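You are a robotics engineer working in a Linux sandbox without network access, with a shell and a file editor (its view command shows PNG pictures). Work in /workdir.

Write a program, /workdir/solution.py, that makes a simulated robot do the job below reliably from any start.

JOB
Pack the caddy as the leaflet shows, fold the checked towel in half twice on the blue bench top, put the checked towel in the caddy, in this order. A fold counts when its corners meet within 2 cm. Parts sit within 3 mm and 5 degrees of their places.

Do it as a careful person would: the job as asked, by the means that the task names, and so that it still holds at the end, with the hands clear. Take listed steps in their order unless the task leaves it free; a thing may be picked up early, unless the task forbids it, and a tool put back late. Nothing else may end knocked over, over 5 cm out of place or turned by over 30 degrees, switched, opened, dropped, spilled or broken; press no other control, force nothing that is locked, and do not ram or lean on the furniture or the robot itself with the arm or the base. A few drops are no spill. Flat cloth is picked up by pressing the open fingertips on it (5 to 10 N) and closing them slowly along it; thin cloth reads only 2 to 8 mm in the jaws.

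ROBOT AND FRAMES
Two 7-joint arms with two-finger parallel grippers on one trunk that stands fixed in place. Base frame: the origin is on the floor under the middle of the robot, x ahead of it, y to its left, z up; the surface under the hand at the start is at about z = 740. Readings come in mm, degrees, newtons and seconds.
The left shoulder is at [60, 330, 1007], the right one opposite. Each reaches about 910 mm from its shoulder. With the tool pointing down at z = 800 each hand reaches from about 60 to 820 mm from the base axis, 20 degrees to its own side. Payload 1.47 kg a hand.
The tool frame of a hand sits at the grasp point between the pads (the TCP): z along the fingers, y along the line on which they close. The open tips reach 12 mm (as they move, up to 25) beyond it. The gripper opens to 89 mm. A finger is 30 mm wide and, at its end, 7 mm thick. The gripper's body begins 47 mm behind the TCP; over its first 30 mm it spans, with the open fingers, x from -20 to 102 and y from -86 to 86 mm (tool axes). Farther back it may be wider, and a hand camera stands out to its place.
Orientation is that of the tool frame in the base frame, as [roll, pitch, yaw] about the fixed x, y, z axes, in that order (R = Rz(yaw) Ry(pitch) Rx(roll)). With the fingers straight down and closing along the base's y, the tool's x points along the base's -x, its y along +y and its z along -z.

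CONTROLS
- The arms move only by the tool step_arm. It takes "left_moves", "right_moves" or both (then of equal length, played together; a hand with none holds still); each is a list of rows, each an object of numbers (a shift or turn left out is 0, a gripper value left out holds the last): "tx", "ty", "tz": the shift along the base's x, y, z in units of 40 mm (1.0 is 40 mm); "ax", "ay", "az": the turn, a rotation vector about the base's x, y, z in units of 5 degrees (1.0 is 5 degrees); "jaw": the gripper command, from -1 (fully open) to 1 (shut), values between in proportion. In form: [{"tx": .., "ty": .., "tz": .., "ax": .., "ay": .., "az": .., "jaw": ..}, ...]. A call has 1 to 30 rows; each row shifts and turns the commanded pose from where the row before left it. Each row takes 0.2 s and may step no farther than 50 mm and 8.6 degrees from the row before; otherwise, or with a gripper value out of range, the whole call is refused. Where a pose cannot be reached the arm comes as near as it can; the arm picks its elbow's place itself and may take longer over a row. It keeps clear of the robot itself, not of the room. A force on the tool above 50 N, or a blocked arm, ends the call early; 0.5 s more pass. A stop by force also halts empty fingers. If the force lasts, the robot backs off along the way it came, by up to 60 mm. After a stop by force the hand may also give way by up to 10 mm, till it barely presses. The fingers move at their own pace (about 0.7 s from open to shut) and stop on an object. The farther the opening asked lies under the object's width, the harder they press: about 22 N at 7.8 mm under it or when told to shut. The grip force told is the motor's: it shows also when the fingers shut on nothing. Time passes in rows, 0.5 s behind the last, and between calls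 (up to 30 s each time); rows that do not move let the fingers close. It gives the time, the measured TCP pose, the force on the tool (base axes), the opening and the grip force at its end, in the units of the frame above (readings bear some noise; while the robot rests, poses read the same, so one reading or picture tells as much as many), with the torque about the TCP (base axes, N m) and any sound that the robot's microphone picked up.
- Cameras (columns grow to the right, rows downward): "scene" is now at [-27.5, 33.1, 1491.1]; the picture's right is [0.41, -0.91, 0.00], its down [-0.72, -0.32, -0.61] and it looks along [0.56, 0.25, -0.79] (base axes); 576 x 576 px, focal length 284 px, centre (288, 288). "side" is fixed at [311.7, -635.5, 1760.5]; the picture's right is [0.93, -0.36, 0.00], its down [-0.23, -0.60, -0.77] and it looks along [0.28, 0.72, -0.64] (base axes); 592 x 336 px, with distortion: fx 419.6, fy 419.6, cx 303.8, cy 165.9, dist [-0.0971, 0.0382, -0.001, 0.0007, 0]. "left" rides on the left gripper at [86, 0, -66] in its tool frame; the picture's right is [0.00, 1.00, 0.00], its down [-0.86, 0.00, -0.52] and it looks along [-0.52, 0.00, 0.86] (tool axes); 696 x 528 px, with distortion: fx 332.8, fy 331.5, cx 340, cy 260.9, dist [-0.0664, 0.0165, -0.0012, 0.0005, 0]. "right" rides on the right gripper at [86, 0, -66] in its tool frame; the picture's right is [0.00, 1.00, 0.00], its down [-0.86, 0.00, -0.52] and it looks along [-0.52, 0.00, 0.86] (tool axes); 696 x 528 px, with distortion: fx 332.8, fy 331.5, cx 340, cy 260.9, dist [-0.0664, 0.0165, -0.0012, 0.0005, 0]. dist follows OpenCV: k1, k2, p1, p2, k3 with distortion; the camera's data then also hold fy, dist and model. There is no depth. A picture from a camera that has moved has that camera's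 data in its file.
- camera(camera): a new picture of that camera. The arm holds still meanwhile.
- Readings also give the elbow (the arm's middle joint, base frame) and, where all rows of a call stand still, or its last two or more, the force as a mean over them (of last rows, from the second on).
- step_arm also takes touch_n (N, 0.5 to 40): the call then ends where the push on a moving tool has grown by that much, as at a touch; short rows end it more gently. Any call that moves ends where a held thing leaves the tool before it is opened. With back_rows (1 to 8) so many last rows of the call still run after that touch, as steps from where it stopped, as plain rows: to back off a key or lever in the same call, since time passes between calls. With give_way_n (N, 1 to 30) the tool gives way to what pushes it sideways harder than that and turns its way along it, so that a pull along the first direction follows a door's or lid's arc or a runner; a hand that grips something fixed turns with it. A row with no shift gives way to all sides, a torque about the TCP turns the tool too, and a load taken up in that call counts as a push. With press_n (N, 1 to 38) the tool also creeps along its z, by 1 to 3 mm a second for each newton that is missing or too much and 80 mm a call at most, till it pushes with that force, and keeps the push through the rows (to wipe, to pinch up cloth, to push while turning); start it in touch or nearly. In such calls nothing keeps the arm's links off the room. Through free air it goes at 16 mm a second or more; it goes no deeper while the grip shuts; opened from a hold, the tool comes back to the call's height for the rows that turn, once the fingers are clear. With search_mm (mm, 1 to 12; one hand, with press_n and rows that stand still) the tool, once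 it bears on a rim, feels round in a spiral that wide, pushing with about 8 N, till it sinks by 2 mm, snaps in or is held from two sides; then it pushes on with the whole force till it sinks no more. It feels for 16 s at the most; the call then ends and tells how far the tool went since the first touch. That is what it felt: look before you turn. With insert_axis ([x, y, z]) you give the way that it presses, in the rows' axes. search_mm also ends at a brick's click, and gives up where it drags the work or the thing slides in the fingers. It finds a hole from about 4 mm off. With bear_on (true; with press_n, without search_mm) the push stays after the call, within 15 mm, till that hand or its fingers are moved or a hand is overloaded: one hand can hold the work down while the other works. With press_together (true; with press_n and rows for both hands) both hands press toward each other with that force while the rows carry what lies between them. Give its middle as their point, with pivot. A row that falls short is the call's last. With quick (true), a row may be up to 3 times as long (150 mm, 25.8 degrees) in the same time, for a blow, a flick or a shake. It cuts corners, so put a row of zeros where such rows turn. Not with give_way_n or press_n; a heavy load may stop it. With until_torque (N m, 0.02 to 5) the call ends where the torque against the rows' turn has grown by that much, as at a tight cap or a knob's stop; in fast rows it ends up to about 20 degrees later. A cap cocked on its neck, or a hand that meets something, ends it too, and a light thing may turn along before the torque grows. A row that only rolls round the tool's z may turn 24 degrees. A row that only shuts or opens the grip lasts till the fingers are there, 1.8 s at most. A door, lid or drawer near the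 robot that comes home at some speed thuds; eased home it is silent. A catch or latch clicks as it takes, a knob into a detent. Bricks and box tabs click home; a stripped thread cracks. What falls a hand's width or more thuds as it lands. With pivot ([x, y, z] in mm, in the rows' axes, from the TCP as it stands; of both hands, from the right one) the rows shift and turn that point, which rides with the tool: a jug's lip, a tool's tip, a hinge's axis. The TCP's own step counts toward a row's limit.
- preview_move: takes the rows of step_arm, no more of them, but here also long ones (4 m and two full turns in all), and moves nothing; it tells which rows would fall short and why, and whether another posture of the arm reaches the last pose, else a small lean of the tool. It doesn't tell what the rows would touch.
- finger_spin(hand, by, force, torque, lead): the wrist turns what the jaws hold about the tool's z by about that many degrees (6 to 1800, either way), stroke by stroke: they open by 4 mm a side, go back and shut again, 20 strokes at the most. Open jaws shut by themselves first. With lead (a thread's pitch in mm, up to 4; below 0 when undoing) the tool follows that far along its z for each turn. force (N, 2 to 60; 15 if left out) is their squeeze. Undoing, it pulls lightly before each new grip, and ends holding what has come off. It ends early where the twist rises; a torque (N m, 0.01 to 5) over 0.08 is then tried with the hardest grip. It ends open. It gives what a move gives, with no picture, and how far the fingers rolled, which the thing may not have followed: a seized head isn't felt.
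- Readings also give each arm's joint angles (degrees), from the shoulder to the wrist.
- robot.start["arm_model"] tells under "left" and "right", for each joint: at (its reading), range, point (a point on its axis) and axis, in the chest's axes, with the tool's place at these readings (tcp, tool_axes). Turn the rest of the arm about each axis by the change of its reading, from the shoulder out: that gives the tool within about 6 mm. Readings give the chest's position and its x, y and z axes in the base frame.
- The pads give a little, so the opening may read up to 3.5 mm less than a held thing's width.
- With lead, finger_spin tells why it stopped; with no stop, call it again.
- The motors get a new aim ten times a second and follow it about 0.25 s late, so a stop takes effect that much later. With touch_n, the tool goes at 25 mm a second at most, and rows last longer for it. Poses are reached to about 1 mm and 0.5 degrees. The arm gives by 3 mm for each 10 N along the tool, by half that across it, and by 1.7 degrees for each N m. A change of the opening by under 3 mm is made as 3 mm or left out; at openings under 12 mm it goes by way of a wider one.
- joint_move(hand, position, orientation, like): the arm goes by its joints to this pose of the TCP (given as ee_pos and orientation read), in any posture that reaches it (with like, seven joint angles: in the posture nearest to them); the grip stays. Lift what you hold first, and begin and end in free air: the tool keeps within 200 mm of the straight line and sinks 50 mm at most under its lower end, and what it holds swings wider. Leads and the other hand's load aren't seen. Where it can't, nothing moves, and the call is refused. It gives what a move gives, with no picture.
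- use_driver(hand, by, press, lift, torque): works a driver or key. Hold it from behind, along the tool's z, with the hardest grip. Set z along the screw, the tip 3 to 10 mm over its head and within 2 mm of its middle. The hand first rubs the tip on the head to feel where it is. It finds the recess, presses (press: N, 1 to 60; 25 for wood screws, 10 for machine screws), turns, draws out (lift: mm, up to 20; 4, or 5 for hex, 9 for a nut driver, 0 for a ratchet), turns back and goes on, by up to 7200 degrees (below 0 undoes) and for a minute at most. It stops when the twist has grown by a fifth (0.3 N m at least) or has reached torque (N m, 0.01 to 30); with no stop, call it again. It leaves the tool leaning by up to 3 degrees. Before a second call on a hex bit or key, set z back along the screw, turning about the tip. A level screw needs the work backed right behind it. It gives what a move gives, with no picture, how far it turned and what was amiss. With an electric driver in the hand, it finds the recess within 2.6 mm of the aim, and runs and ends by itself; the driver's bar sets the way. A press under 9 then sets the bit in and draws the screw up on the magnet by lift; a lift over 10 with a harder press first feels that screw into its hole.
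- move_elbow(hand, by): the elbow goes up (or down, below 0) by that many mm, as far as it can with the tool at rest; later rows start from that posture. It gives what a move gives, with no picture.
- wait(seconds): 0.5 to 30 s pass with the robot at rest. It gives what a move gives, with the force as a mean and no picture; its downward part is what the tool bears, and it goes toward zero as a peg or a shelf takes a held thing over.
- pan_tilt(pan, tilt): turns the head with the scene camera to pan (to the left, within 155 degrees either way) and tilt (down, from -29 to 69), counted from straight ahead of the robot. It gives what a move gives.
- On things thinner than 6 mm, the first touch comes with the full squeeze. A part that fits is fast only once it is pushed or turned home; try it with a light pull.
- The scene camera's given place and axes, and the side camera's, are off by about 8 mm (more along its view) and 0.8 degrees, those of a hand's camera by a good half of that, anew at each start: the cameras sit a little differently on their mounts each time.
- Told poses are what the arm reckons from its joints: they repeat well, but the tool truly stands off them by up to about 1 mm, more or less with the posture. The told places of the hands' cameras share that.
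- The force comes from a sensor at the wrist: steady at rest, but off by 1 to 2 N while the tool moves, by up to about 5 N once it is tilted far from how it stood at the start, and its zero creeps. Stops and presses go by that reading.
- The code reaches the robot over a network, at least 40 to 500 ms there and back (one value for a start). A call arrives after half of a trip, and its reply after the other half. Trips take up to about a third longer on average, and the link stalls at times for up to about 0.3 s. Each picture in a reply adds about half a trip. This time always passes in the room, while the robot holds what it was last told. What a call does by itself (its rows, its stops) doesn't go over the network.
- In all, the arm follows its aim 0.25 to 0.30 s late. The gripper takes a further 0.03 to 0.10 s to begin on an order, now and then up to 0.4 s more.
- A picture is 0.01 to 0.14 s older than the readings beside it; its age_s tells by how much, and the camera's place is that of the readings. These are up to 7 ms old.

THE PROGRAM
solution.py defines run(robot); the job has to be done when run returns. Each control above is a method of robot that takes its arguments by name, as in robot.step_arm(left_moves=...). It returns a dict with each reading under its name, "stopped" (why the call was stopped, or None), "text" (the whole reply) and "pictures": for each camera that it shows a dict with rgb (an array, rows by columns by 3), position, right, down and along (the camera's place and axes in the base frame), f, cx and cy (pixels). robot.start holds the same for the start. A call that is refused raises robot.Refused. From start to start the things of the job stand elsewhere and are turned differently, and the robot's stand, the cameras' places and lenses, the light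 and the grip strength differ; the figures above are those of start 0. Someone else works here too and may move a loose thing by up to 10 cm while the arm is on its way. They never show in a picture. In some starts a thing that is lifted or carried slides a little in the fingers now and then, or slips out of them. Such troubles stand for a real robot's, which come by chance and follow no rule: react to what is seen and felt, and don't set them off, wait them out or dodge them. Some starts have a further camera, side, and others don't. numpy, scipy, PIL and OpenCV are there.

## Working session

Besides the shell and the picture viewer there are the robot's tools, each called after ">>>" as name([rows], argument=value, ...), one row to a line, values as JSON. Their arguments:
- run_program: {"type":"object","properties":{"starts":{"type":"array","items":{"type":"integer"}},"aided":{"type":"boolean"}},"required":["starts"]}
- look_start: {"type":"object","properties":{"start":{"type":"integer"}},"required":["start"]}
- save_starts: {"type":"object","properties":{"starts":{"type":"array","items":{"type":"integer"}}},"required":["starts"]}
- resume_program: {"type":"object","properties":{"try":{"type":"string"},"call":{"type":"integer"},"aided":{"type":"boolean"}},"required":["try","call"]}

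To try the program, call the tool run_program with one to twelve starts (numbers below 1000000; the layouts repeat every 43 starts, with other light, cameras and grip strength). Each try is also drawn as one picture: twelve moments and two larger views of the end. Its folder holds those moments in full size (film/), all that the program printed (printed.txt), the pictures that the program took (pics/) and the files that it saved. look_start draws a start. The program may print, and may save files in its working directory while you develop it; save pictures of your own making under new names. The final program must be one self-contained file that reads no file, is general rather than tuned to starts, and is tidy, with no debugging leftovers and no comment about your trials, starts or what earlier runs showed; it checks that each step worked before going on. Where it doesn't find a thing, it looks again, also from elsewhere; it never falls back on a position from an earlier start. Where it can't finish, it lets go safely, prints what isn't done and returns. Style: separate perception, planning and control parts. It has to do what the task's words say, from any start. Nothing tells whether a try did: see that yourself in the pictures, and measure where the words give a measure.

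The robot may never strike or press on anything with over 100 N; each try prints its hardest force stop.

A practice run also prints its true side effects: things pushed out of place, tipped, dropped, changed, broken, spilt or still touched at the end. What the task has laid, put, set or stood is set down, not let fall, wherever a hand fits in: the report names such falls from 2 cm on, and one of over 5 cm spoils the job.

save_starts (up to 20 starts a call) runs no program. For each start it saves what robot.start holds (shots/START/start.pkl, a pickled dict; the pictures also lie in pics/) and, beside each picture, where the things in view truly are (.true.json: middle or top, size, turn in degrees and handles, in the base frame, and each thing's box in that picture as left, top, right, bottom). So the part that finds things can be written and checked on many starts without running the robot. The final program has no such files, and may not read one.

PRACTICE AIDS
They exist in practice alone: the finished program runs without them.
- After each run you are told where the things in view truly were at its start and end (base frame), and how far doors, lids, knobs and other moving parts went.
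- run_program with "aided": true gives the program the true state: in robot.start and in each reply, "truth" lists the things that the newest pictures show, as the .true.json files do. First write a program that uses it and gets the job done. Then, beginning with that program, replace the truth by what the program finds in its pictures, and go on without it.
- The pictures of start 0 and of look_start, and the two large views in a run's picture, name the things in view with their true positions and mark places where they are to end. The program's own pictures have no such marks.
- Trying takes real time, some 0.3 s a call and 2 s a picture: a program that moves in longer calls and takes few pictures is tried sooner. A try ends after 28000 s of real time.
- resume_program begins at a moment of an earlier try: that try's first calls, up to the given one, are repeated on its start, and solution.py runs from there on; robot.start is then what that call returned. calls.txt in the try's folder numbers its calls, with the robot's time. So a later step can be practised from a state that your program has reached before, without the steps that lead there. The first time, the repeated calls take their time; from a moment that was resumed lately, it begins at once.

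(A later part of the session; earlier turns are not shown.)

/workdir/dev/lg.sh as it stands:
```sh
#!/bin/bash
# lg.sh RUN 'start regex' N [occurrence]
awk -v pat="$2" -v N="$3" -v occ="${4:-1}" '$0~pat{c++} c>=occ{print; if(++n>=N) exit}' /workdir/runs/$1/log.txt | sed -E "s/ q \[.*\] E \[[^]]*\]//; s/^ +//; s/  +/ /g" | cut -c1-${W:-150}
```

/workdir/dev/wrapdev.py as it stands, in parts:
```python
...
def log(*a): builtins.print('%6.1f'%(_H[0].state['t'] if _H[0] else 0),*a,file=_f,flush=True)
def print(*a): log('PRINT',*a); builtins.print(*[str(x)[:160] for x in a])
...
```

>>> run_program(starts=[130,134,135,136,137,138,139,140,141,142,143,144], aided=true)

```text
start 130: the program ran to its end; ended at 530 s after 231 calls; force stops 0; side effects: none; picture: runs/062_start130/film.png
truly, at the start (base frame, mm): wooden caddy middle [390.0, 712.0, 861.0], turned -152.0 degrees; oil bottle middle [543.0, 118.0, 890.0], turned -77.0 degrees; tape roll middle [538.0, 275.0, 844.0], turned -172.0 degrees; round capacitor middle [585.0, -8.0, 869.0], turned -74.0 degrees; pocket torch middle [593.0, 380.0, 890.0], turned -74.0 degrees; grease tin middle [696.0, 145.0, 858.0], turned 106.0 degrees; solder tube middle [679.0, 36.0, 872.0], turned -18.0 degrees; copper wire reel middle [729.0, 475.0, 860.0], turned 170.0 degrees; fuse tube middle [601.0, 140.0, 862.0], turned 6.0 degrees; checked towel middle [349.0, 271.0, 836.0], its own corners [[222.0, 83.0, 836.0], [500.0, 105.0, 836.0], [468.0, 457.0, 836.0], [199.0, 439.0, 836.0]], 99% lying open; blue bench top top [585.0, 445.0, 835.0], turned -90.0 degrees; caddy top [363.0, 763.0, 843.0], turned -152.0 degrees; open fan base middle [540.0, -440.0, 775.0], turned -90.0 degrees; run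 capacitor middle [480.0, -228.0, 749.0], turned -82.0 degrees
truly, at the end (base frame, mm): wooden caddy middle [390.0, 712.0, 861.0], turned -152.0 degrees; oil bottle middle [532.0, 644.0, 898.0], turned -20.0 degrees; tape roll middle [475.0, 614.0, 874.0], turned -131.0 degrees; round capacitor middle [420.0, 585.0, 877.0], turned -41.0 degrees; pocket torch middle [365.0, 557.0, 898.0], turned -40.0 degrees; grease tin middle [503.0, 699.0, 866.0], turned 33.0 degrees; solder tube middle [446.0, 668.0, 880.0], turned 3.0 degrees; copper wire reel middle [391.0, 639.0, 868.0], turned 71.0 degrees; fuse tube middle [337.0, 611.0, 870.0], turned 110.0 degrees; checked towel middle [360.0, 761.0, 846.0], its own corners [[255.0, 771.0, 848.0], [253.0, 772.0, 846.0], [255.0, 774.0, 845.0], [254.0, 772.0, 844.0]], 27% lying open; blue bench top top [585.0, 445.0, 835.0], turned -90.0 degrees; caddy top [363.0, 763.0, 843.0], turned -152.0 degrees; open fan base middle [540.0, -440.0, 775.0], turned -90.0 degrees
Packing the torch: stopped in row 6 (left hand): the held thing left the tool; the commanded pose is now the measured one.
Packing the solder tube: stopped in row 7 (left hand): the held thing left the tool; the commanded pose is now the measured one.
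The job is done.

start 134: the program ran to its end; ended at 530 s after 215 calls; force stops 0; side effects: none; picture: runs/062_start134/film.png
truly, at the start (base frame, mm): wooden caddy middle [405.0, 749.0, 861.0], turned 14.0 degrees; oil bottle middle [744.0, 275.0, 890.0], turned -87.0 degrees; tape roll middle [623.0, 186.0, 844.0], turned 106.0 degrees; round capacitor middle [525.0, 15.0, 869.0], turned -35.0 degrees; pocket torch middle [653.0, 513.0, 890.0], turned 49.0 degrees; grease tin middle [688.0, 359.0, 858.0], turned -22.0 degrees; solder tube middle [569.0, 289.0, 872.0], turned -117.0 degrees; copper wire reel middle [435.0, 45.0, 860.0], turned 14.0 degrees; fuse tube middle [605.0, 67.0, 862.0], turned -65.0 degrees; checked towel middle [329.0, 306.0, 836.0], its own corners [[190.0, 127.0, 836.0], [469.0, 130.0, 836.0], [460.0, 484.0, 836.0], [191.0, 484.0, 836.0]], 99% lying open; blue bench top top [585.0, 495.0, 835.0], turned -90.0 degrees; caddy top [419.0, 693.0, 843.0], turned 14.0 degrees; run capacitor middle [480.0, -178.0, 749.0], turned -82.0 degrees
truly, at the end (base frame, mm): wooden caddy middle [407.0, 748.0, 861.0], turned 14.0 degrees; oil bottle middle [286.0, 847.0, 898.0], turned -11.0 degrees; tape roll middle [347.0, 864.0, 874.0], turned -178.0 degrees; round capacitor middle [409.0, 878.0, 877.0], turned 157.0 degrees; pocket torch middle [468.0, 893.0, 898.0], turned 70.0 degrees; grease tin middle [301.0, 788.0, 866.0], turned 57.0 degrees; solder tube middle [362.0, 805.0, 880.0], turned -15.0 degrees; copper wire reel middle [423.0, 819.0, 868.0], turned 98.0 degrees; fuse tube middle [483.0, 834.0, 870.0], turned 31.0 degrees; checked towel middle [415.0, 693.0, 846.0], its own corners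 [[316.0, 731.0, 850.0], [313.0, 731.0, 847.0], [314.0, 730.0, 846.0], [313.0, 730.0, 844.0]], 26% lying open; blue bench top top [585.0, 495.0, 835.0], turned -90.0 degrees; caddy top [421.0, 692.0, 843.0], turned 14.0 degrees; open fan base middle [540.0, -390.0, 775.0], turned -90.0 degrees; caddy leaflet middle [706.0, 775.0, 968.0], turned -90.0 degrees
Packing the wire reel: stopped in row 7 (left hand): the held thing left the tool; the commanded pose is now the measured one.
The job is done.

start 135: the program ran to its end; ended at 477 s after 211 calls; force stops 0; side effects: none; picture: runs/062_start135/film.png
truly, at the start (base frame, mm): wooden caddy middle [364.0, 689.0, 861.0], turned 19.0 degrees; oil bottle middle [598.0, 207.0, 890.0], turned 48.0 degrees; tape roll middle [560.0, 348.0, 844.0], turned -83.0 degrees; round capacitor middle [641.0, 102.0, 869.0], turned -91.0 degrees; pocket torch middle [676.0, 254.0, 890.0], turned 59.0 degrees; grease tin middle [572.0, 437.0, 858.0], turned -120.0 degrees; solder tube middle [582.0, 125.0, 872.0], turned -63.0 degrees; copper wire reel middle [668.0, 376.0, 860.0], turned 80.0 degrees; fuse tube middle [499.0, -10.0, 862.0], turned 126.0 degrees; checked towel middle [361.0, 245.0, 836.0], its own corners [[221.0, 66.0, 836.0], [500.0, 68.0, 836.0], [494.0, 422.0, 836.0], [224.0, 423.0, 836.0]], 99% lying open; blue bench top top [585.0, 445.0, 835.0], turned -90.0 degrees; caddy top [383.0, 635.0, 843.0], turned 19.0 degrees; caddy leaflet middle [738.0, 642.0, 968.0], turned -92.0 degrees; open fan base middle [540.0, -440.0, 775.0], turned -90.0 degrees
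truly, at the end (base frame, mm): wooden caddy middle [372.0, 677.0, 861.0], turned 19.0 degrees; oil bottle middle [241.0, 764.0, 898.0], turned 123.0 degrees; tape roll middle [302.0, 786.0, 874.0], turned -51.0 degrees; round capacitor middle [360.0, 805.0, 877.0], turned -12.0 degrees; pocket torch middle [418.0, 827.0, 898.0], turned 121.0 degrees; grease tin middle [261.0, 706.0, 866.0], turned -49.0 degrees; solder tube middle [323.0, 728.0, 880.0], turned 55.0 degrees; copper wire reel middle [381.0, 748.0, 868.0], turned 57.0 degrees; fuse tube middle [440.0, 768.0, 870.0], turned -127.0 degrees; checked towel middle [384.0, 623.0, 846.0], its own corners [[282.0, 650.0, 849.0], [280.0, 651.0, 847.0], [279.0, 652.0, 845.0], [280.0, 649.0, 844.0]], 27% lying open; blue bench top top [585.0, 445.0, 835.0], turned -90.0 degrees; caddy top [391.0, 622.0, 843.0], turned 19.0 degrees; open fan base middle [540.0, -440.0, 775.0], turned -90.0 degrees
The job is done.

start 136: the program ran to its end; ended at 583 s after 232 calls; force stops 0; side effects: none; picture: runs/062_start136/film.png
truly, at the start (base frame, mm): wooden caddy middle [384.0, 682.0, 861.0], turned 72.0 degrees; oil bottle middle [629.0, 453.0, 890.0], turned 165.0 degrees; tape roll middle [638.0, 110.0, 844.0], turned 176.0 degrees; round capacitor middle [580.0, 183.0, 869.0], turned 38.0 degrees; pocket torch middle [550.0, 437.0, 890.0], turned -97.0 degrees; grease tin middle [614.0, 363.0, 858.0], turned -43.0 degrees; solder tube middle [527.0, 46.0, 872.0], turned 68.0 degrees; copper wire reel middle [700.0, 382.0, 860.0], turned -7.0 degrees; fuse tube middle [718.0, 281.0, 862.0], turned -109.0 degrees; checked towel middle [364.0, 260.0, 836.0], its own corners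 [[223.0, 82.0, 836.0], [502.0, 83.0, 836.0], [497.0, 437.0, 836.0], [227.0, 439.0, 836.0]], 100% lying open; blue bench top top [585.0, 445.0, 835.0], turned -90.0 degrees; caddy top [439.0, 664.0, 843.0], turned 72.0 degrees
truly, at the end (base frame, mm): wooden caddy middle [384.0, 674.0, 861.0], turned 74.0 degrees; oil bottle middle [237.0, 620.0, 898.0], turned -154.0 degrees; tape roll middle [254.0, 680.0, 874.0], turned -108.0 degrees; round capacitor middle [273.0, 741.0, 877.0], turned 177.0 degrees; pocket torch middle [289.0, 801.0, 898.0], turned -45.0 degrees; grease tin middle [296.0, 603.0, 866.0], turned 92.0 degrees; solder tube middle [312.0, 664.0, 880.0], turned 112.0 degrees; copper wire reel middle [331.0, 723.0, 868.0], turned 65.0 degrees; fuse tube middle [348.0, 783.0, 870.0], turned -87.0 degrees; checked towel middle [436.0, 655.0, 846.0], its own corners [[355.0, 586.0, 849.0], [353.0, 586.0, 847.0], [355.0, 583.0, 846.0], [356.0, 584.0, 844.0]], 27% lying open; blue bench top top [585.0, 445.0, 835.0], turned -90.0 degrees; caddy top [439.0, 658.0, 843.0], turned 74.0 degrees; open fan base middle [540.0, -440.0, 775.0], turned -90.0 degrees
Packing the capacitor: stopped in row 7 (left hand): the held thing left the tool; the commanded pose is now the measured one.
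The towel was not pinched evenly with both hands; trying again.
The job is done.

start 137: the program ran to its end; ended at 475 s after 193 calls; force stops 0; side effects: none; picture: runs/062_start137/film.png
truly, at the start (base frame, mm): wooden caddy middle [517.0, 629.0, 861.0], turned -90.0 degrees; oil bottle middle [744.0, 200.0, 890.0], turned -100.0 degrees; tape roll middle [710.0, 301.0, 844.0], turned -160.0 degrees; round capacitor middle [703.0, -3.0, 869.0], turned 128.0 degrees; pocket torch middle [581.0, 413.0, 890.0], turned -80.0 degrees; grease tin middle [709.0, 100.0, 858.0], turned -99.0 degrees; solder tube middle [497.0, -86.0, 872.0], turned 64.0 degrees; copper wire reel middle [636.0, 161.0, 860.0], turned 106.0 degrees; fuse tube middle [684.0, 227.0, 862.0], turned -74.0 degrees; checked towel middle [446.0, 152.0, 836.0], its own corners [[304.0, -25.0, 836.0], [583.0, -26.0, 836.0], [580.0, 328.0, 836.0], [310.0, 332.0, 836.0]], 100% lying open; blue bench top top [685.0, 395.0, 835.0], turned -90.0 degrees; caddy top [459.0, 629.0, 843.0], turned -90.0 degrees
truly, at the end (base frame, mm): wooden caddy middle [517.0, 629.0, 861.0], turned -90.0 degrees; oil bottle middle [643.0, 721.0, 898.0], turned -46.0 degrees; tape roll middle [643.0, 659.0, 874.0], turned -178.0 degrees; round capacitor middle [643.0, 596.0, 877.0], turned 100.0 degrees; pocket torch middle [643.0, 534.0, 898.0], turned -70.0 degrees; grease tin middle [582.0, 723.0, 866.0], turned -103.0 degrees; solder tube middle [582.0, 657.0, 880.0], turned 99.0 degrees; copper wire reel middle [581.0, 596.0, 868.0], turned -100.0 degrees; fuse tube middle [581.0, 535.0, 870.0], turned -24.0 degrees; checked towel middle [453.0, 622.0, 846.0], its own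 corners [[396.0, 534.0, 849.0], [394.0, 533.0, 847.0], [397.0, 530.0, 846.0], [399.0, 530.0, 844.0]], 26% lying open; blue bench top top [685.0, 395.0, 835.0], turned -90.0 degrees; caddy top [459.0, 629.0, 843.0], turned -90.0 degrees
The job is done.

start 138: the program ran to its end; ended at 418 s after 192 calls; force stops 0; side effects: none; picture: runs/062_start138/film.png
truly, at the start (base frame, mm): wooden caddy middle [385.0, 573.0, 861.0], turned -76.0 degrees; oil bottle middle [514.0, -97.0, 890.0], turned 84.0 degrees; tape roll middle [552.0, 75.0, 844.0], turned -167.0 degrees; round capacitor middle [381.0, -92.0, 869.0], turned -41.0 degrees; pocket torch middle [573.0, 358.0, 890.0], turned -84.0 degrees; grease tin middle [642.0, 216.0, 858.0], turned 81.0 degrees; solder tube middle [534.0, -34.0, 872.0], turned -38.0 degrees; copper wire reel middle [682.0, 45.0, 860.0], turned 162.0 degrees; fuse tube middle [574.0, 247.0, 862.0], turned 38.0 degrees; checked towel middle [345.0, 118.0, 836.0], its own corners [[203.0, -59.0, 836.0], [482.0, -60.0, 836.0], [479.0, 294.0, 836.0], [210.0, 298.0, 836.0]], 99% lying open; blue bench top top [585.0, 345.0, 835.0], turned -90.0 degrees; caddy top [328.0, 559.0, 843.0], turned -76.0 degrees
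truly, at the end (base frame, mm): wooden caddy middle [385.0, 573.0, 861.0], turned -76.0 degrees; oil bottle middle [484.0, 696.0, 898.0], turned -142.0 degrees; tape roll middle [500.0, 633.0, 874.0], turned -105.0 degrees; round capacitor middle [515.0, 573.0, 877.0], turned 79.0 degrees; pocket torch middle [529.0, 513.0, 898.0], turned -114.0 degrees; grease tin middle [425.0, 680.0, 866.0], turned 86.0 degrees; solder tube middle [439.0, 618.0, 880.0], turned 6.0 degrees; copper wire reel middle [456.0, 558.0, 868.0], turned 116.0 degrees; fuse tube middle [471.0, 499.0, 870.0], turned 99.0 degrees; checked towel middle [328.0, 555.0, 846.0], its own corners [[291.0, 454.0, 849.0], [291.0, 453.0, 847.0], [293.0, 453.0, 845.0], [295.0, 453.0, 844.0]], 27% lying open; blue bench top top [585.0, 345.0, 835.0], turned -90.0 degrees; caddy top [328.0, 559.0, 843.0], turned -76.0 degrees; open fan base middle [540.0, -540.0, 775.0], turned -90.0 degrees; run capacitor middle [481.0, -328.0, 749.0], turned -82.0 degrees
The job is done.

start 139: the program ran to its end; ended at 494 s after 201 calls; force stops 0; side effects: none; picture: runs/062_start139/film.png
truly, at the start (base frame, mm): wooden caddy middle [483.0, 603.0, 861.0], turned 179.0 degrees; oil bottle middle [437.0, -22.0, 890.0], turned -116.0 degrees; tape roll middle [705.0, 427.0, 844.0], turned 104.0 degrees; round capacitor middle [549.0, -27.0, 869.0], turned -139.0 degrees; pocket torch middle [637.0, 183.0, 890.0], turned 150.0 degrees; grease tin middle [644.0, 266.0, 858.0], turned -47.0 degrees; solder tube middle [777.0, 78.0, 872.0], turned -89.0 degrees; copper wire reel middle [748.0, 154.0, 860.0], turned 137.0 degrees; fuse tube middle [515.0, -101.0, 862.0], turned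 37.0 degrees; checked towel middle [402.0, 189.0, 836.0], its own corners [[266.0, 7.0, 836.0], [545.0, 16.0, 836.0], [529.0, 370.0, 836.0], [260.0, 364.0, 836.0]], 98% lying open; blue bench top top [635.0, 395.0, 835.0], turned -90.0 degrees; caddy top [484.0, 661.0, 843.0], turned 179.0 degrees
truly, at the end (base frame, mm): wooden caddy middle [479.0, 600.0, 861.0], turned 178.0 degrees; oil bottle middle [569.0, 471.0, 898.0], turned -57.0 degrees; tape roll middle [505.0, 473.0, 874.0], turned 114.0 degrees; round capacitor middle [443.0, 475.0, 877.0], turned -72.0 degrees; pocket torch middle [381.0, 477.0, 898.0], turned -169.0 degrees; grease tin middle [571.0, 533.0, 866.0], turned -155.0 degrees; solder tube middle [506.0, 533.0, 880.0], turned -26.0 degrees; copper wire reel middle [445.0, 535.0, 868.0], turned 69.0 degrees; fuse tube middle [383.0, 539.0, 870.0], turned 133.0 degrees; checked towel middle [473.0, 661.0, 846.0], its own corners [[388.0, 722.0, 849.0], [387.0, 725.0, 847.0], [386.0, 725.0, 846.0], [387.0, 725.0, 844.0]], 27% lying open; blue bench top top [635.0, 395.0, 835.0], turned -90.0 degrees; caddy top [481.0, 658.0, 843.0], turned 178.0 degrees
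The job is done.

start 140: the program ran to its end; ended at 487 s after 213 calls; force stops 0; side effects: none; picture: runs/062_start140/film.png
truly, at the start (base frame, mm): wooden caddy middle [391.0, 658.0, 861.0], turned -154.0 degrees; oil bottle middle [618.0, 53.0, 890.0], turned 5.0 degrees; tape roll middle [698.0, 381.0, 844.0], turned -95.0 degrees; round capacitor middle [583.0, 170.0, 869.0], turned 86.0 degrees; pocket torch middle [631.0, 318.0, 890.0], turned 97.0 degrees; grease tin middle [558.0, 335.0, 858.0], turned -81.0 degrees; solder tube middle [537.0, 206.0, 872.0], turned -22.0 degrees; copper wire reel middle [519.0, -26.0, 860.0], turned 65.0 degrees; fuse tube middle [633.0, 197.0, 862.0], turned -80.0 degrees; checked towel middle [323.0, 149.0, 836.0], its own corners [[177.0, -25.0, 836.0], [456.0, -32.0, 836.0], [461.0, 322.0, 836.0], [192.0, 332.0, 836.0]], 99% lying open; blue bench top top [585.0, 395.0, 835.0], turned -90.0 degrees; caddy top [366.0, 710.0, 843.0], turned -154.0 degrees; caddy leaflet middle [706.0, 651.0, 968.0], turned -90.0 degrees; open fan base middle [540.0, -490.0, 775.0], turned -90.0 degrees; run capacitor middle [481.0, -278.0, 749.0], turned -82.0 degrees
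truly, at the end (base frame, mm): wooden caddy middle [391.0, 658.0, 861.0], turned -154.0 degrees; oil bottle middle [532.0, 586.0, 898.0], turned 79.0 degrees; tape roll middle [474.0, 557.0, 874.0], turned 18.0 degrees; round capacitor middle [418.0, 530.0, 877.0], turned 159.0 degrees; pocket torch middle [362.0, 503.0, 898.0], turned 130.0 degrees; grease tin middle [504.0, 641.0, 866.0], turned -166.0 degrees; solder tube middle [447.0, 612.0, 880.0], turned 24.0 degrees; copper wire reel middle [392.0, 585.0, 868.0], turned 170.0 degrees; fuse tube middle [336.0, 557.0, 870.0], turned 150.0 degrees; checked towel middle [359.0, 710.0, 846.0], its own corners [[254.0, 724.0, 849.0], [253.0, 725.0, 847.0], [253.0, 723.0, 846.0], [253.0, 722.0, 844.0]], 27% lying open; blue bench top top [585.0, 395.0, 835.0], turned -90.0 degrees; caddy top [366.0, 710.0, 843.0], turned -154.0 degrees; open fan base middle [540.0, -490.0, 775.0], turned -90.0 degrees
Packing the fuse tube: stopped in row 19 (left hand): the held thing left the tool; the commanded pose is now the measured one.
The job is done.

start 141: the program ran to its end; ended at 656 s after 309 calls; force stops 0; side effects: none; picture: runs/062_start141/film.png
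truly, at the start (base frame, mm): wooden caddy middle [389.0, 555.0, 861.0], turned 81.0 degrees; oil bottle middle [710.0, -25.0, 890.0], turned 55.0 degrees; tape roll middle [595.0, 52.0, 844.0], turned -159.0 degrees; round capacitor middle [584.0, 162.0, 869.0], turned 164.0 degrees; pocket torch middle [648.0, 172.0, 890.0], turned 26.0 degrees; grease tin middle [554.0, 346.0, 858.0], turned 124.0 degrees; solder tube middle [522.0, -49.0, 872.0], turned -20.0 degrees; copper wire reel middle [437.0, -97.0, 860.0], turned 85.0 degrees; fuse tube middle [682.0, 34.0, 862.0], turned -60.0 degrees; checked towel middle [361.0, 195.0, 836.0], its own corners [[221.0, 17.0, 836.0], [500.0, 18.0, 836.0], [494.0, 372.0, 836.0], [224.0, 374.0, 836.0]], 99% lying open; blue bench top top [585.0, 395.0, 835.0], turned -90.0 degrees; caddy top [446.0, 545.0, 843.0], turned 81.0 degrees
truly, at the end (base frame, mm): wooden caddy middle [385.0, 549.0, 861.0], turned 81.0 degrees; oil bottle middle [246.0, 475.0, 898.0], turned 33.0 degrees; tape roll middle [256.0, 539.0, 874.0], turned -114.0 degrees; round capacitor middle [266.0, 600.0, 877.0], turned -135.0 degrees; pocket torch middle [274.0, 661.0, 898.0], turned 94.0 degrees; grease tin middle [306.0, 466.0, 866.0], turned -79.0 degrees; solder tube middle [316.0, 529.0, 880.0], turned 39.0 degrees; copper wire reel middle [325.0, 590.0, 868.0], turned -142.0 degrees; fuse tube middle [335.0, 651.0, 870.0], turned 48.0 degrees; checked towel middle [441.0, 531.0, 848.0], its own corners [[367.0, 456.0, 849.0], [363.0, 456.0, 847.0], [366.0, 456.0, 845.0], [367.0, 455.0, 844.0]], 26% lying open; blue bench top top [585.0, 395.0, 835.0], turned -90.0 degrees; caddy top [442.0, 540.0, 843.0], turned 81.0 degrees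; open fan base middle [540.0, -490.0, 775.0], turned -90.0 degrees
Packing the torch: stopped in row 7 (left hand): the held thing left the tool; the commanded pose is now the measured one.
Packing the fuse tube: stopped in row 10 (left hand): the held thing left the tool; the commanded pose is now the measured one.
The job is done.

start 142: the program ran to its end; ended at 462 s after 210 calls; force stops 0; side effects: none; picture: runs/062_start142/film.png
truly, at the start (base frame, mm): wooden caddy middle [397.0, 570.0, 861.0], turned -17.0 degrees; oil bottle middle [741.0, 86.0, 890.0], turned -108.0 degrees; tape roll middle [629.0, 191.0, 844.0], turned 128.0 degrees; round capacitor middle [439.0, -142.0, 869.0], turned -176.0 degrees; pocket torch middle [711.0, 307.0, 890.0], turned -53.0 degrees; grease tin middle [575.0, 301.0, 858.0], turned -25.0 degrees; solder tube middle [598.0, 15.0, 872.0], turned 13.0 degrees; copper wire reel middle [619.0, -168.0, 860.0], turned 75.0 degrees; fuse tube middle [569.0, -44.0, 862.0], turned 72.0 degrees; checked towel middle [345.0, 137.0, 836.0], its own corners [[236.0, -62.0, 836.0], [511.0, -14.0, 836.0], [446.0, 334.0, 836.0], [180.0, 290.0, 836.0]], 100% lying open; blue bench top top [585.0, 345.0, 835.0], turned -90.0 degrees; caddy top [380.0, 515.0, 843.0], turned -17.0 degrees; open fan base middle [540.0, -540.0, 775.0], turned -90.0 degrees; run capacitor middle [480.0, -328.0, 749.0], turned -82.0 degrees; speed switch middle [560.0, -333.0, 750.0], turned -96.0 degrees; terminal block middle [640.0, -325.0, 749.0], turned -78.0 degrees
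truly, at the end (base frame, mm): wooden caddy middle [397.0, 570.0, 861.0], turned -17.0 degrees; oil bottle middle [345.0, 718.0, 898.0], turned -34.0 degrees; tape roll middle [405.0, 699.0, 874.0], turned -171.0 degrees; round capacitor middle [465.0, 680.0, 877.0], turned -104.0 degrees; pocket torch middle [524.0, 661.0, 898.0], turned -16.0 degrees; grease tin middle [327.0, 660.0, 866.0], turned 30.0 degrees; solder tube middle [388.0, 640.0, 880.0], turned 107.0 degrees; copper wire reel middle [447.0, 623.0, 868.0], turned 103.0 degrees; fuse tube middle [506.0, 604.0, 870.0], turned 140.0 degrees; checked towel middle [381.0, 520.0, 846.0], its own corners [[314.0, 598.0, 849.0], [314.0, 600.0, 847.0], [306.0, 601.0, 846.0], [306.0, 601.0, 844.0]], 27% lying open; blue bench top top [585.0, 345.0, 835.0], turned -90.0 degrees; caddy top [380.0, 515.0, 843.0], turned -17.0 degrees; open fan base middle [540.0, -540.0, 775.0], turned -90.0 degrees; run capacitor middle [480.0, -328.0, 749.0], turned -82.0 degrees
Packing the wire reel: something heavy hangs on it.
The job is done.

start 143: the program ran to its end; ended at 494 s after 231 calls; force stops 0; side effects: none; picture: runs/062_start143/film.png
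truly, at the start (base frame, mm): wooden caddy middle [440.0, 640.0, 861.0], turned -108.0 degrees; oil bottle middle [406.0, -31.0, 890.0], turned -171.0 degrees; tape roll middle [703.0, 340.0, 844.0], turned 109.0 degrees; round capacitor middle [598.0, -7.0, 869.0], turned 70.0 degrees; pocket torch middle [586.0, 257.0, 890.0], turned -67.0 degrees; grease tin middle [698.0, 164.0, 858.0], turned 37.0 degrees; solder tube middle [658.0, 6.0, 872.0], turned -10.0 degrees; copper wire reel middle [604.0, 122.0, 860.0], turned 139.0 degrees; fuse tube middle [693.0, -64.0, 862.0], turned -13.0 degrees; checked towel middle [400.0, 236.0, 836.0], its own corners [[233.0, 82.0, 836.0], [508.0, 39.0, 836.0], [559.0, 390.0, 836.0], [293.0, 434.0, 836.0]], 100% lying open; blue bench top top [635.0, 395.0, 835.0], turned -90.0 degrees; caddy top [384.0, 658.0, 843.0], turned -108.0 degrees
truly, at the end (base frame, mm): wooden caddy middle [440.0, 640.0, 861.0], turned -108.0 degrees; oil bottle middle [588.0, 691.0, 898.0], turned -90.0 degrees; tape roll middle [568.0, 630.0, 874.0], turned -171.0 degrees; round capacitor middle [550.0, 571.0, 877.0], turned 128.0 degrees; pocket torch middle [531.0, 511.0, 898.0], turned -38.0 degrees; grease tin middle [530.0, 710.0, 866.0], turned 10.0 degrees; solder tube middle [510.0, 648.0, 880.0], turned 18.0 degrees; copper wire reel middle [492.0, 589.0, 868.0], turned -84.0 degrees; fuse tube middle [472.0, 531.0, 870.0], turned 98.0 degrees; checked towel middle [383.0, 654.0, 846.0], its own corners [[303.0, 587.0, 849.0], [299.0, 588.0, 847.0], [298.0, 588.0, 845.0], [299.0, 586.0, 844.0]], 27% lying open; blue bench top top [635.0, 395.0, 835.0], turned -90.0 degrees; caddy top [384.0, 658.0, 843.0], turned -108.0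 degrees
Packing the fuse tube: stopped in row 10 (left hand): the held thing left the tool; the commanded pose is now the measured one.
The job is done.

start 144: the program ran to its end; ended at 421 s after 190 calls; force stops 0; side effects: none; picture: runs/062_start144/film.png
truly, at the start (base frame, mm): wooden caddy middle [379.0, 586.0, 861.0], turned -138.0 degrees; oil bottle middle [609.0, 16.0, 890.0], turned -175.0 degrees; tape roll middle [543.0, 206.0, 844.0], turned -59.0 degrees; round capacitor middle [422.0, -149.0, 869.0], turned -71.0 degrees; pocket torch middle [525.0, 112.0, 890.0], turned 74.0 degrees; grease tin middle [681.0, 177.0, 858.0], turned -37.0 degrees; solder tube middle [531.0, -115.0, 872.0], turned -174.0 degrees; copper wire reel middle [595.0, -84.0, 860.0], turned -142.0 degrees; fuse tube middle [696.0, -90.0, 862.0], turned 168.0 degrees; checked towel middle [337.0, 157.0, 836.0], its own corners [[177.0, -4.0, 836.0], [454.0, -35.0, 836.0], [489.0, 318.0, 836.0], [221.0, 350.0, 836.0]], 100% lying open; blue bench top top [585.0, 345.0, 835.0], turned -90.0 degrees; caddy top [341.0, 629.0, 843.0], turned -138.0 degrees; caddy leaflet middle [699.0, 499.0, 968.0], turned -91.0 degrees
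truly, at the end (base frame, mm): wooden caddy middle [379.0, 586.0, 861.0], turned -138.0 degrees; oil bottle middle [533.0, 555.0, 898.0], turned -90.0 degrees; tape roll middle [485.0, 512.0, 874.0], turned 9.0 degrees; round capacitor middle [438.0, 470.0, 877.0], turned 63.0 degrees; pocket torch middle [393.0, 430.0, 898.0], turned 116.0 degrees; grease tin middle [493.0, 600.0, 866.0], turned -101.0 degrees; solder tube middle [445.0, 558.0, 880.0], turned -79.0 degrees; copper wire reel middle [399.0, 516.0, 868.0], turned -15.0 degrees; fuse tube middle [352.0, 476.0, 870.0], turned 167.0 degrees; checked towel middle [333.0, 628.0, 846.0], its own corners [[228.0, 615.0, 848.0], [227.0, 615.0, 847.0], [227.0, 613.0, 846.0], [227.0, 613.0, 844.0]], 27% lying open; blue bench top top [585.0, 345.0, 835.0], turned -90.0 degrees; caddy top [341.0, 629.0, 843.0], turned -138.0 degrees; open fan base middle [540.0, -540.0, 775.0], turned -90.0 degrees; run capacitor middle [480.0, -328.0, 749.0], turned -82.0 degrees
The job is done.
```

```bash
cd /workdir/dev; ls ../runs/062_start142; W=175 ./lg.sh 062_start142 'transfer .*wire' 16; echo; grep -E "fit_caddy|> seat|> transfer|PRINT|search_mm" ../runs/062_start135/log.txt | sed -E "s/ q \[.*//; s/^ +//; s/  +/ /g" | cut -c1-120 | tail -n +8 | awk '{print}' | head -50
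```

```text
calls.txt
film
film.png
log.pkl
log.txt
pics
printed.txt
solution.py
234.9 > transfer ((wire@[618.1, -168.3, 0.0] [613.9, -164.6, 53.8, -41.8, 30.0, 0.0] [446.7, 621.7, 8.0] -12.97 0))
240.9 . l 23 [613.8, -165.6, 99.9, -41.5, 30.1, -0.4] F [0.3, -0.1, -0.2] w 62.4 0.0 
240.9 PIC 35 approach
240.9 > follow_parts ((.))
240.9 refine_part (0.97 wire@[618.4, -169.1, 0.0])
240.9 refine_part (0.97 wire@[618.4, -169.1, 0.0])
240.9 > take (wire@[618.4, -169.1, 0.0] [614.1, -165.3, 53.8, -41.8, 30.0, 0.0])
242.2 . l 1 [614.3, -164.3, 91.0, -41.8, 29.9, 0.3] F [0.4, -0.2, 0.0] w 62.4 0.0 
244.6 . l 8 ('touch_n', 6) [614.2, -165.3, 53.7, -41.9, 29.9, 0.4] F [0.6, -0.6, -0.1] w 62.4 0.0 
247.8 . l 8 [614.5, -165.1, 54.2, -41.6, 30.1, -0.3] F [0.6, -0.6, 2.1] w 43.5 21.4 
248.6 . l 1 [613.4, -164.6, 80.0, -41.7, 29.5, -0.2] F [0.8, 0.5, -4.6] w 43.5 21.3 
248.6 PRINT Packing the wire reel: something heavy hangs on it.
251.0 . l 11 ('touch_n', 3) [614.7, -165.7, 54.2, -41.7, 29.8, -0.1] F [0.1, -0.3, -1.6] w 43.5 21.0 stopped in row 8 (left hand): the force on the tool changed by as much as 
252.5 . l 3 [614.6, -165.2, 54.2, -41.7, 29.8, -0.1] F [0.2, -0.4, -0.3] w 62.9 0.1 
254.4 . l 6 [613.8, -165.6, 170.4, -41.8, 29.8, -0.1] F [0.4, -0.5, -0.7] w 62.9 0.0 
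254.4 > search_for (wire reel [617.2, -168.2, 50.7])

77.1 . l 3 ('press_n', 10) ('search_mm', 6) ('insert_axis', [0, 0, -1]) [297.3, 792.1, 52.0, 64.1, 0.1, -0.1] F [1.7, 1.
81.0 fit_caddy (F(367.7,682.1,19.1) -2.83 [] 0.68)
81.0 fit_caddy (F(367.7,682.1,19.1) -2.82 [] 0.68)
81.0 > transfer ((oil @[599.5, 207.0, 0.0] [599.5, 207.0, 68.4, -12.8, 0.0, 0.0] [237.6, 770.5, 8.0] 58.05 0))
96.6 > seat (58.05)
102.0 fit_caddy (F(367.6,682.0,19.0) -3.27 [] 0.74)
124.2 . l 3 ('press_n', 10) ('search_mm', 6) ('insert_axis', [0, 0, -1]) [239.6, 762.3, 76.7, 61.9, 0.9, -0.5] F [6.4, 5
128.5 fit_caddy (F(373.1,676.1,19.7) -2.39 [] 0.74)
133.4 fit_caddy (F(372.9,676.2,19.6) -1.83 [] 0.70)
141.9 > transfer ((torc@[676.5, 254.5, 0.0] [676.5, 254.5, 72.7, -7.0, 0.0, 0.0] [419.3, 826.5, 8.0] 54.11 0))
160.4 > seat (54.11)
166.0 fit_caddy (F(372.4,675.4,19.4) -2.52 [] 0.66)
166.0 fit_caddy (F(372.4,675.5,19.4) -2.47 [] 0.62)
179.2 . l 3 ('press_n', 10) ('search_mm', 6) ('insert_axis', [0, 0, -1]) [418.1, 828.3, 80.6, 54.3, 0.5, -0.2] F [0.6, 0
183.1 fit_caddy (F(372.2,675.6,19.4) -2.68 [] 0.79)
183.1 > transfer ((capa@[641.5, 102.3, 0.0] [641.5, 102.3, 53.7, -21.4, 0.0, 0.0] [360.4, 805.2, 8.0] 57.70 0))
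196.0 > seat (57.70)
202.2 fit_caddy (F(372.4,675.9,19.5) -3.24 [] 0.72)
210.3 fit_caddy (F(372.4,675.7,19.5) -2.34 [] 0.81)
210.3 > transfer ((sold@[582.7, 125.3, 0.0] [582.7, 125.3, 60.9, -21.4, 0.0, 0.0] [322.3, 727.0, 8.0] 96.55 0))
223.8 > seat (96.55)
229.2 fit_caddy (F(372.4,676.2,19.5) -2.59 [] 0.64)
229.2 fit_caddy (F(390.6,624.8,19.6) -2.73 [] 0.18)
238.7 . l 3 ('press_n', 10) ('search_mm', 6) ('insert_axis', [0, 0, -1]) [321.8, 731.7, 68.4, 96.6, -0.1, 0.1] F [0.2, 0
242.4 fit_caddy (F(372.6,676.0,19.6) -2.69 [] 0.62)
242.4 fit_caddy (F(390.7,624.7,19.5) -2.70 [] 0.16)
242.4 > transfer ((grea@[572.2, 437.8, 0.0] [569.5, 437.2, 52.0, 11.9, 15.0, 0.0] [262.1, 705.9, 8.0] 81.73 0))
253.2 > seat (81.73)
257.8 fit_caddy (F(372.8,676.1,19.5) -2.73 [] 0.68)
257.8 fit_caddy (F(389.0,629.5,19.5) -3.44 [] 0.17)
268.4 . l 3 ('press_n', 10) ('search_mm', 6) ('insert_axis', [0, 0, -1]) [260.8, 706.3, 61.8, 81.9, 16.8, 0.1] F [-0.2, 
271.9 fit_caddy (F(373.1,676.5,19.6) -2.66 [] 0.80)
271.9 > transfer ((fuse@[500.0, -10.0, 0.0] [500.0, -10.0, 50.8, -37.7, 0.0, 0.0] [440.0, 769.4, 8.0] 69.15 0))
284.5 > seat (69.15)
291.1 fit_caddy (F(372.6,675.8,19.5) -1.92 [] 0.79)
299.1 . l 3 ('press_n', 10) ('search_mm', 6) ('insert_axis', [0, 0, -1]) [440.0, 770.0, 58.3, 69.0, -0.3, 0.4] F [-0.2, 
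302.6 fit_caddy (F(372.0,675.7,19.5) -2.48 [] 0.81)
302.6 > transfer ((wire@[669.0, 376.8, 0.0] [664.9, 372.8, 53.8, 44.4, 30.0, 0.0] [380.5, 747.8, 8.0] 22.51 0))
313.6 > seat (22.51)
318.1 fit_caddy (F(371.3,674.9,19.7) -0.16 [] 0.73)
325.1 . l 3 ('press_n', 10) ('search_mm', 6) ('insert_axis', [0, 0, -1]) [376.1, 746.7, 61.6, 22.5, 30.9, 0.0] F [-0.2, 
328.9 fit_caddy (F(372.2,675.2,19.6) -0.16 [] 0.70)
341.0 fit_caddy (F(372.6,676.1,19.5) -2.75 [] 0.77)
417.9 fit_caddy (F(372.6,676.0,19.5) -2.87 [] 0.99)
477.3 PRINT The job is done.
```

```bash
cd /workdir/dev; grep -E "> (transfer|drag|search_for|study|set_down|fold_once|push|slide)|PRINT|search_mm|search_askew" ../runs/062_start141/log.txt | sed -E "s/ q \[.*//; s/^ +//; s/  +/ /g" | cut -c1-160
```

```text
35.5 > transfer ((tape@[596.6, 51.2, 0.0] [596.6, 51.2, 24.4, 2.5, 0.0, 0.0] [259.8, 545.8, 30.0] 47.19 0))
67.8 > transfer ((oil @[711.1, -25.6, 0.0] [708.2, -24.0, 71.4, -28.6, 15.0, 0.0] [249.2, 482.4, 8.0] -51.16 0))
113.2 . l 3 ('press_n', 10) ('search_mm', 6) ('insert_axis', [0, 0, -1]) [243.9, 480.1, 76.5, -49.6, 15.4, 0.6] F [-3.6, 1.8, 7.3] w 33.7 25.7
118.0 > transfer ((torc@[648.1, 172.7, 0.0] [648.1, 172.7, 72.7, -15.0, 0.0, 0.0] [275.8, 664.2, 8.0] 57.15 0))
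133.8 PRINT Packing the torch: stopped in row 7 (left hand): the held thing left the tool; the commanded pose is now the measured one.
136.6 > search_for (torch [558.4, 290.0, 145.3])
141.4 > study (torc@[598.1, 237.7, 0.0] (. .))
155.1 search_askew (0.97 torc@[598.3, 237.9, 0.5])
155.1 > transfer ((torc@[597.8, 237.9, 0.0] [597.8, 237.9, 72.7, -9.7, 0.0, 0.0] [275.5, 665.0, 8.0] 57.25 0))
188.3 > transfer ((capa@[584.1, 161.9, 0.0] [584.1, 161.9, 53.7, -17.8, 0.0, 0.0] [266.1, 602.1, 8.0] 42.86 0))
222.7 > transfer ((sold@[522.3, -48.6, 0.0] [522.3, -48.6, 60.9, -39.3, 0.0, 0.0] [316.8, 531.6, 8.0] 18.13 0))
256.7 . l 3 ('press_n', 10) ('search_mm', 6) ('insert_axis', [0, 0, -1]) [315.4, 527.9, 68.8, 18.8, 1.3, 0.9] F [-0.3, -0.2, 1.5] w 22.4 25.9
261.0 > transfer ((grea@[554.1, 346.7, 0.0] [548.7, 347.4, 53.3, -8.1, 30.0, 0.0] [306.8, 465.7, 8.0] 148.81 0))
286.2 > transfer ((fuse@[682.3, 33.7, 0.0] [679.3, 35.1, 53.8, -25.5, 15.0, 0.0] [335.0, 651.9, 8.0] 119.49 0))
303.8 PRINT Packing the fuse tube: stopped in row 10 (left hand): the held thing left the tool; the commanded pose is now the measured one.
306.8 > search_for (fuse tube [563.4, 249.3, 89.4])
311.6 > study (fuse@[614.3, 193.8, 13.5] ax[1.0, 0.03, 0.0] (. .))
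324.6 search_askew (0.94 fuse@[614.9, 194.0, 12.8] ax[1.0, 0.02, 0.0])
324.6 > transfer ((fuse@[614.6, 194.1, 13.5] ax[1.0, 0.02, 0.0] [657.6, 195.0, 28.3, 1.2, 0.0, 0.0] [557.1, 291.9, 0.0] -4.38 90))
345.0 > set_down ([573.3, 290.7, 27.5, -4.4, -0.3, 0.0])
353.1 > search_for (fuse tube [557.3, 291.9, 13.6])
358.8 > study (fuse@[532.2, 296.3, 13.5] ax[1.0, -0.09, 0.0] (. .))
368.4 search_askew (0.98 fuse@[531.5, 296.8, 13.6] ax[1.0, -0.1, -0.0])
368.4 > transfer ((fuse@[531.5, 296.8, 13.5] ax[1.0, -0.1, 0.0] [574.3, 292.6, 28.3, -5.6, 0.0, 0.0] [557.1, 151.9, 0.0] -19.71 90))
382.0 > set_down ([571.6, 146.7, 28.0, -19.7, -0.0, 0.0])
390.1 > search_for (fuse tube [557.2, 151.6, 13.3])
395.8 > study (fuse@[532.5, 160.8, 13.5] ax[0.94, -0.35, 0.0] (. .))
408.7 search_askew (0.95 fuse@[531.5, 160.8, 12.4] ax[0.94, -0.34, 0.0])
408.7 > transfer ((fuse@[531.6, 161.0, 13.5] ax[0.94, -0.34, 0.0] [577.1, 144.5, 32.3, -20.0, -25.0, 0.0] [417.1, 91.9, 1.5] 16.31 0))
427.0 > set_down ([399.5, 86.8, 50.0, 16.3, 64.8, 0.0])
436.9 > search_for (fuse tube [417.8, 92.0, 30.3])
442.6 > study (fuse@[419.6, 88.7, 1.5] (. .))
452.7 search_askew (0.84 fuse@[418.3, 88.5, 1.5] ax[0.03, 0.0, 1.0])
452.7 > transfer ((fuse@[419.3, 88.7, 1.5] [419.3, 88.7, 52.3, -33.9, 0.0, 0.0] [325.5, 654.3, 8.0] 30.69 0))
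483.7 > transfer ((wire@[437.1, -96.8, 0.0] [433.3, -92.6, 53.8, -48.5, 30.0, 0.0] [325.2, 590.5, 8.0] 84.49 0))
517.3 > fold_once ()
594.9 > slide ([309.1, 60.0] 180)
594.9 > push ([337.1000061035156, 102.0999984741211] -89.42 80 [-28.0, -42.1] 89.42)
611.9 > slide ([247.5, 60.0] 180)
611.9 > push ([310.29998779296875, 61.20000076293945] -1.97 80 [-62.8, -1.2] 1.97)
656.0 PRINT The job is done.
```

```bash
cd /workdir/dev; cat > t_lift.py <<'E'
import glob,re,collections,sys,numpy as np
R=collections.defaultdict(list); C=[]
for f in sorted(sum((glob.glob(f'/workdir/runs/{a}/log.txt') for a in sys.argv[1:]),[])):
    L=open(f).read().split('\n'); txt='\n'.join(L)
    for i,l in enumerate(L):
        m=re.search(r'> take \((\w+)',l)
        if m:
            F=[eval(re.search(r' F (\[.*?\])',x)[1])[2] for x in L[i+1:i+5] if ' F [' in x]
            if len(F)==4: R[m[1]].append((F[3]-min(F[2],0),F[3]-F[1]))
    c=re.findall(r'fit_caddy \(F\(.*?\) ([-\d.]+) (\[[^]]+\]) ([\d.]+)',txt)[-1]
    later=[float(x) for x in re.findall(r'fit_caddy \(F\(.*?\) ([-\d.]+) \[\] (?:0\.[5-9]|1)',txt)]
    C.append((float(c[0]),np.median(later),txt.count('search_mm'),txt.count('> seat'),f.split('/')[-2][1:].replace('_start',':'),c[1],c[2]))
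for k,v in R.items(): print(k,len(v),np.percentile(np.array(v)[:,0],[0,2,10,50]).round(1),np.percentile(np.array(v)[:,1],[0,2,10,50]).round(1))
for c in sorted(C): print('%.1f %.1f'%c[:2],*c[2:])
E
./py t_lift.py '056*' '061*' '062*'; W=150 ./lg.sh 062_start135 'find_leaflet' 22 | grep -v PIC
```

```text
tape 37 [-0.8 -0.7 -0.6 -0.2] [-0.9 -0.8 -0.6 -0.3]
oil 39 [-1.2 -1.2 -0.9 -0.5] [-1.5 -1.3 -1.2 -0.8]
torc 39 [-1.7 -1.6 -1.4 -1.1] [-1.8 -1.7 -1.6 -1.2]
capa 37 [-1.2 -1.1 -0.9 -0.6] [-1.3 -1.2 -1.  -0.7]
sold 38 [-0.9 -0.8 -0.7 -0.3] [-1.3 -1.2 -0.9 -0.5]
grea 39 [-1.5 -1.3 -1.2 -0.9] [-1.9 -1.7 -1.3 -1. ]
fuse 43 [-1.  -0.7 -0.6 -0.2] [-1.  -1.  -0.7 -0.4]
wire 40 [-4.6 -3.1 -2.4 -1.8] [-4.5 -3.1 -2.3 -2. ]
-2.6 -2.7 7 8 62:135 [2.0, 0.0, 17.4, -0.7, 0.2, 0.5] 0.79
-2.2 -2.1 3 8 56:94 [0.3, -3.4, -0.1, 0.0, -0.2, 0.9] 0.80
-1.9 -1.6 0 8 56:86 [6.8, 4.9, -2.1, -0.1, -0.5, -0.4] 0.78
-1.7 -1.7 1 8 56:96 [1.7, 0.7, -1.2, -0.4, -0.4, -0.1] 0.81
-1.4 -1.1 0 8 62:142 [0.5, 0.1, 9.0, -0.3, 0.3, -0.0] 0.84
-1.2 -1.2 1 9 61:128 [0.2, 3.6, -3.0, -0.4, 0.7, -0.4] 0.86
-1.2 -1.0 2 8 56:97 [1.5, -1.3, 0.5, -0.5, 0.4, -0.6] 0.80
-1.2 -0.8 1 9 62:143 [-4.1, 6.8, -2.3, -0.2, 0.6, -0.5] 0.80
-1.2 -0.8 0 8 62:144 [-0.0, -2.0, 3.2, -0.2, -0.1, -0.1] 0.80
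-1.0 -0.8 1 8 56:100 [-0.2, -5.2, -12.8, -0.1, 0.7, -0.9] 0.81
-0.8 -0.6 2 9 61:126 [3.1, -4.7, 9.5, -0.1, 0.3, 0.0] 0.83
-0.8 -0.4 0 8 56:88 [0.9, -0.9, 7.2, 0.2, 0.4, -0.1] 0.82
-0.7 -0.6 2 9 61:124 [2.3, 0.8, 4.8, -0.5, 0.0, -0.1] 0.80
-0.7 -0.6 3 10 56:87 [4.9, 4.1, 8.1, 0.4, -0.3, -0.9] 0.78
-0.6 -0.4 0 8 61:131 [1.2, 0.0, 2.2, -0.1, 0.2, -0.3] 0.82
-0.5 -0.5 3 8 61:123 [-3.3, 4.2, -7.8, 0.1, -0.2, -0.3] 0.81
-0.5 -0.2 0 8 61:133 [2.7, 1.2, -8.4, -0.3, 0.3, 0.1] 0.80
-0.5 -0.4 1 8 56:98 [1.2, 0.1, 9.2, 0.1, 0.1, -0.3] 0.82
-0.4 -0.4 2 10 62:141 [-3.7, 7.5, -5.3, -0.4, -0.3, -0.0] 0.84
-0.4 -0.2 1 9 62:140 [2.3, 3.1, 3.1, 0.3, 0.0, 0.3] 0.83
-0.3 -0.2 3 8 62:139 [-1.4, 1.3, 6.2, -0.3, -0.0, -0.2] 0.83
-0.3 -0.7 2 8 61:89 [-1.9, -4.1, 4.8, -0.4, 0.4, -0.0] 0.82
-0.3 -0.3 0 8 61:129 [-3.6, -0.2, -6.3, 0.2, -0.1, 0.0] 0.81
-0.2 -0.5 2 8 61:125 [-1.6, -0.9, -1.3, 0.4, 0.3, -0.2] 0.81
-0.2 -0.2 0 8 61:132 [-4.1, 4.7, -0.8, 0.2, 0.1, 0.2] 0.86
-0.2 -0.4 1 8 62:137 [-1.6, 1.5, -4.1, -0.1, 0.1, 0.7] 0.85
-0.2 -0.2 2 9 62:136 [1.3, 6.2, 3.3, -0.2, -0.6, 0.4] 0.83
-0.2 -0.1 2 8 56:93 [-5.2, 0.5, -10.2, 0.4, 0.1, -0.4] 0.78
-0.2 0.1 2 8 56:92 [1.3, 2.6, -2.9, 0.1, 0.6, -0.0] 0.78
0.0 -0.1 1 9 62:134 [-0.2, 1.3, 0.0, -0.2, -0.1, -0.3] 0.82
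0.1 0.0 1 8 62:138 [0.2, 1.0, 7.8, -0.2, 0.4, 0.0] 0.76
0.2 0.2 1 10 62:130 [4.3, 3.4, -0.1, 0.5, -0.1, -0.2] 0.85
0.2 0.1 2 8 61:130 [4.2, 3.6, -0.2, 0.5, -0.1, -0.0] 0.82
0.2 0.1 2 8 56:95 [-3.0, -5.4, -3.7, -0.1, -0.4, 0.2] 0.85
0.6 0.7 5 8 61:127 [0.7, 0.2, 4.5, 0.0, -0.5, -0.5] 0.80
0.7 0.6 2 8 56:89 [-1.6, -3.1, 3.7, -0.3, 0.4, 0.0] 0.82
19.6 find_leaflet (0.73 F(651.0,665.0,-2.0))
19.6 outline_caddy (0.49 F(372.0,690.0,21.0))
19.6 fit_caddy (F(362.8,689.3,20.1) 14.58 [-0.0, 0.0, 0.0, -0.6, 0.3, -0.0] 0.98)
19.6 fit_caddy (F(341.7,738.5,200.6) 35.54 [-0.0, 0.0, -0.0, 0.1, -7.2, 0.0] 0.22)
25.4 . l 21 [335.8, 774.1, 179.3, 153.9, -0.2, 0.4] F [-0.1, 0.5, 0.2] w 88.7 0.0 
28.7 . l 13 [287.1, 697.9, 148.9, 58.2, 35.2, 0.1] F [0.0, 0.3, -0.1] w 88.7 0.0 
32.0 . l 13 [328.2, 775.8, 178.8, -36.4, 0.1, -0.1] F [0.0, -0.1, -0.2] w 88.7 0.0 
32.0 fit_caddy (F(364.4,689.3,19.6) -2.53 [1.8, 0.1, 17.4, -0.6, 0.2, 0.5] 0.89)
32.0 fit_caddy (F(364.5,689.3,19.6) -2.60 [2.0, 0.0, 17.4, -0.7, 0.2, 0.5] 0.79)
32.0 find_bench_corner [178.7, -96.7]
32.0 search_part (1.19 tape@[560.0, 347.5, 0.0])
32.0 search_part (0.87 oil @[599.5, 207.0, 0.0])
32.0 search_part (1.06 torc@[676.5, 254.5, 0.0])
32.0 search_part (0.91 sold@[582.7, 125.3, 0.0])
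32.0 search_part (0.92 grea@[572.2, 437.8, 0.0])
32.0 search_part (0.95 fuse@[500.0, -10.0, 0.0])
32.0 search_part (0.98 wire@[669.0, 376.8, 0.0])
32.0 search_part (1.17 capa@[641.5, 102.3, 0.0])
32.0 > transfer ((tape@[560.0, 347.5, 0.0] [560.0, 347.5, 24.4, 32.0, 0.0, 0.0] [293.8, 798.0, 30.0] 63.45 0))
```

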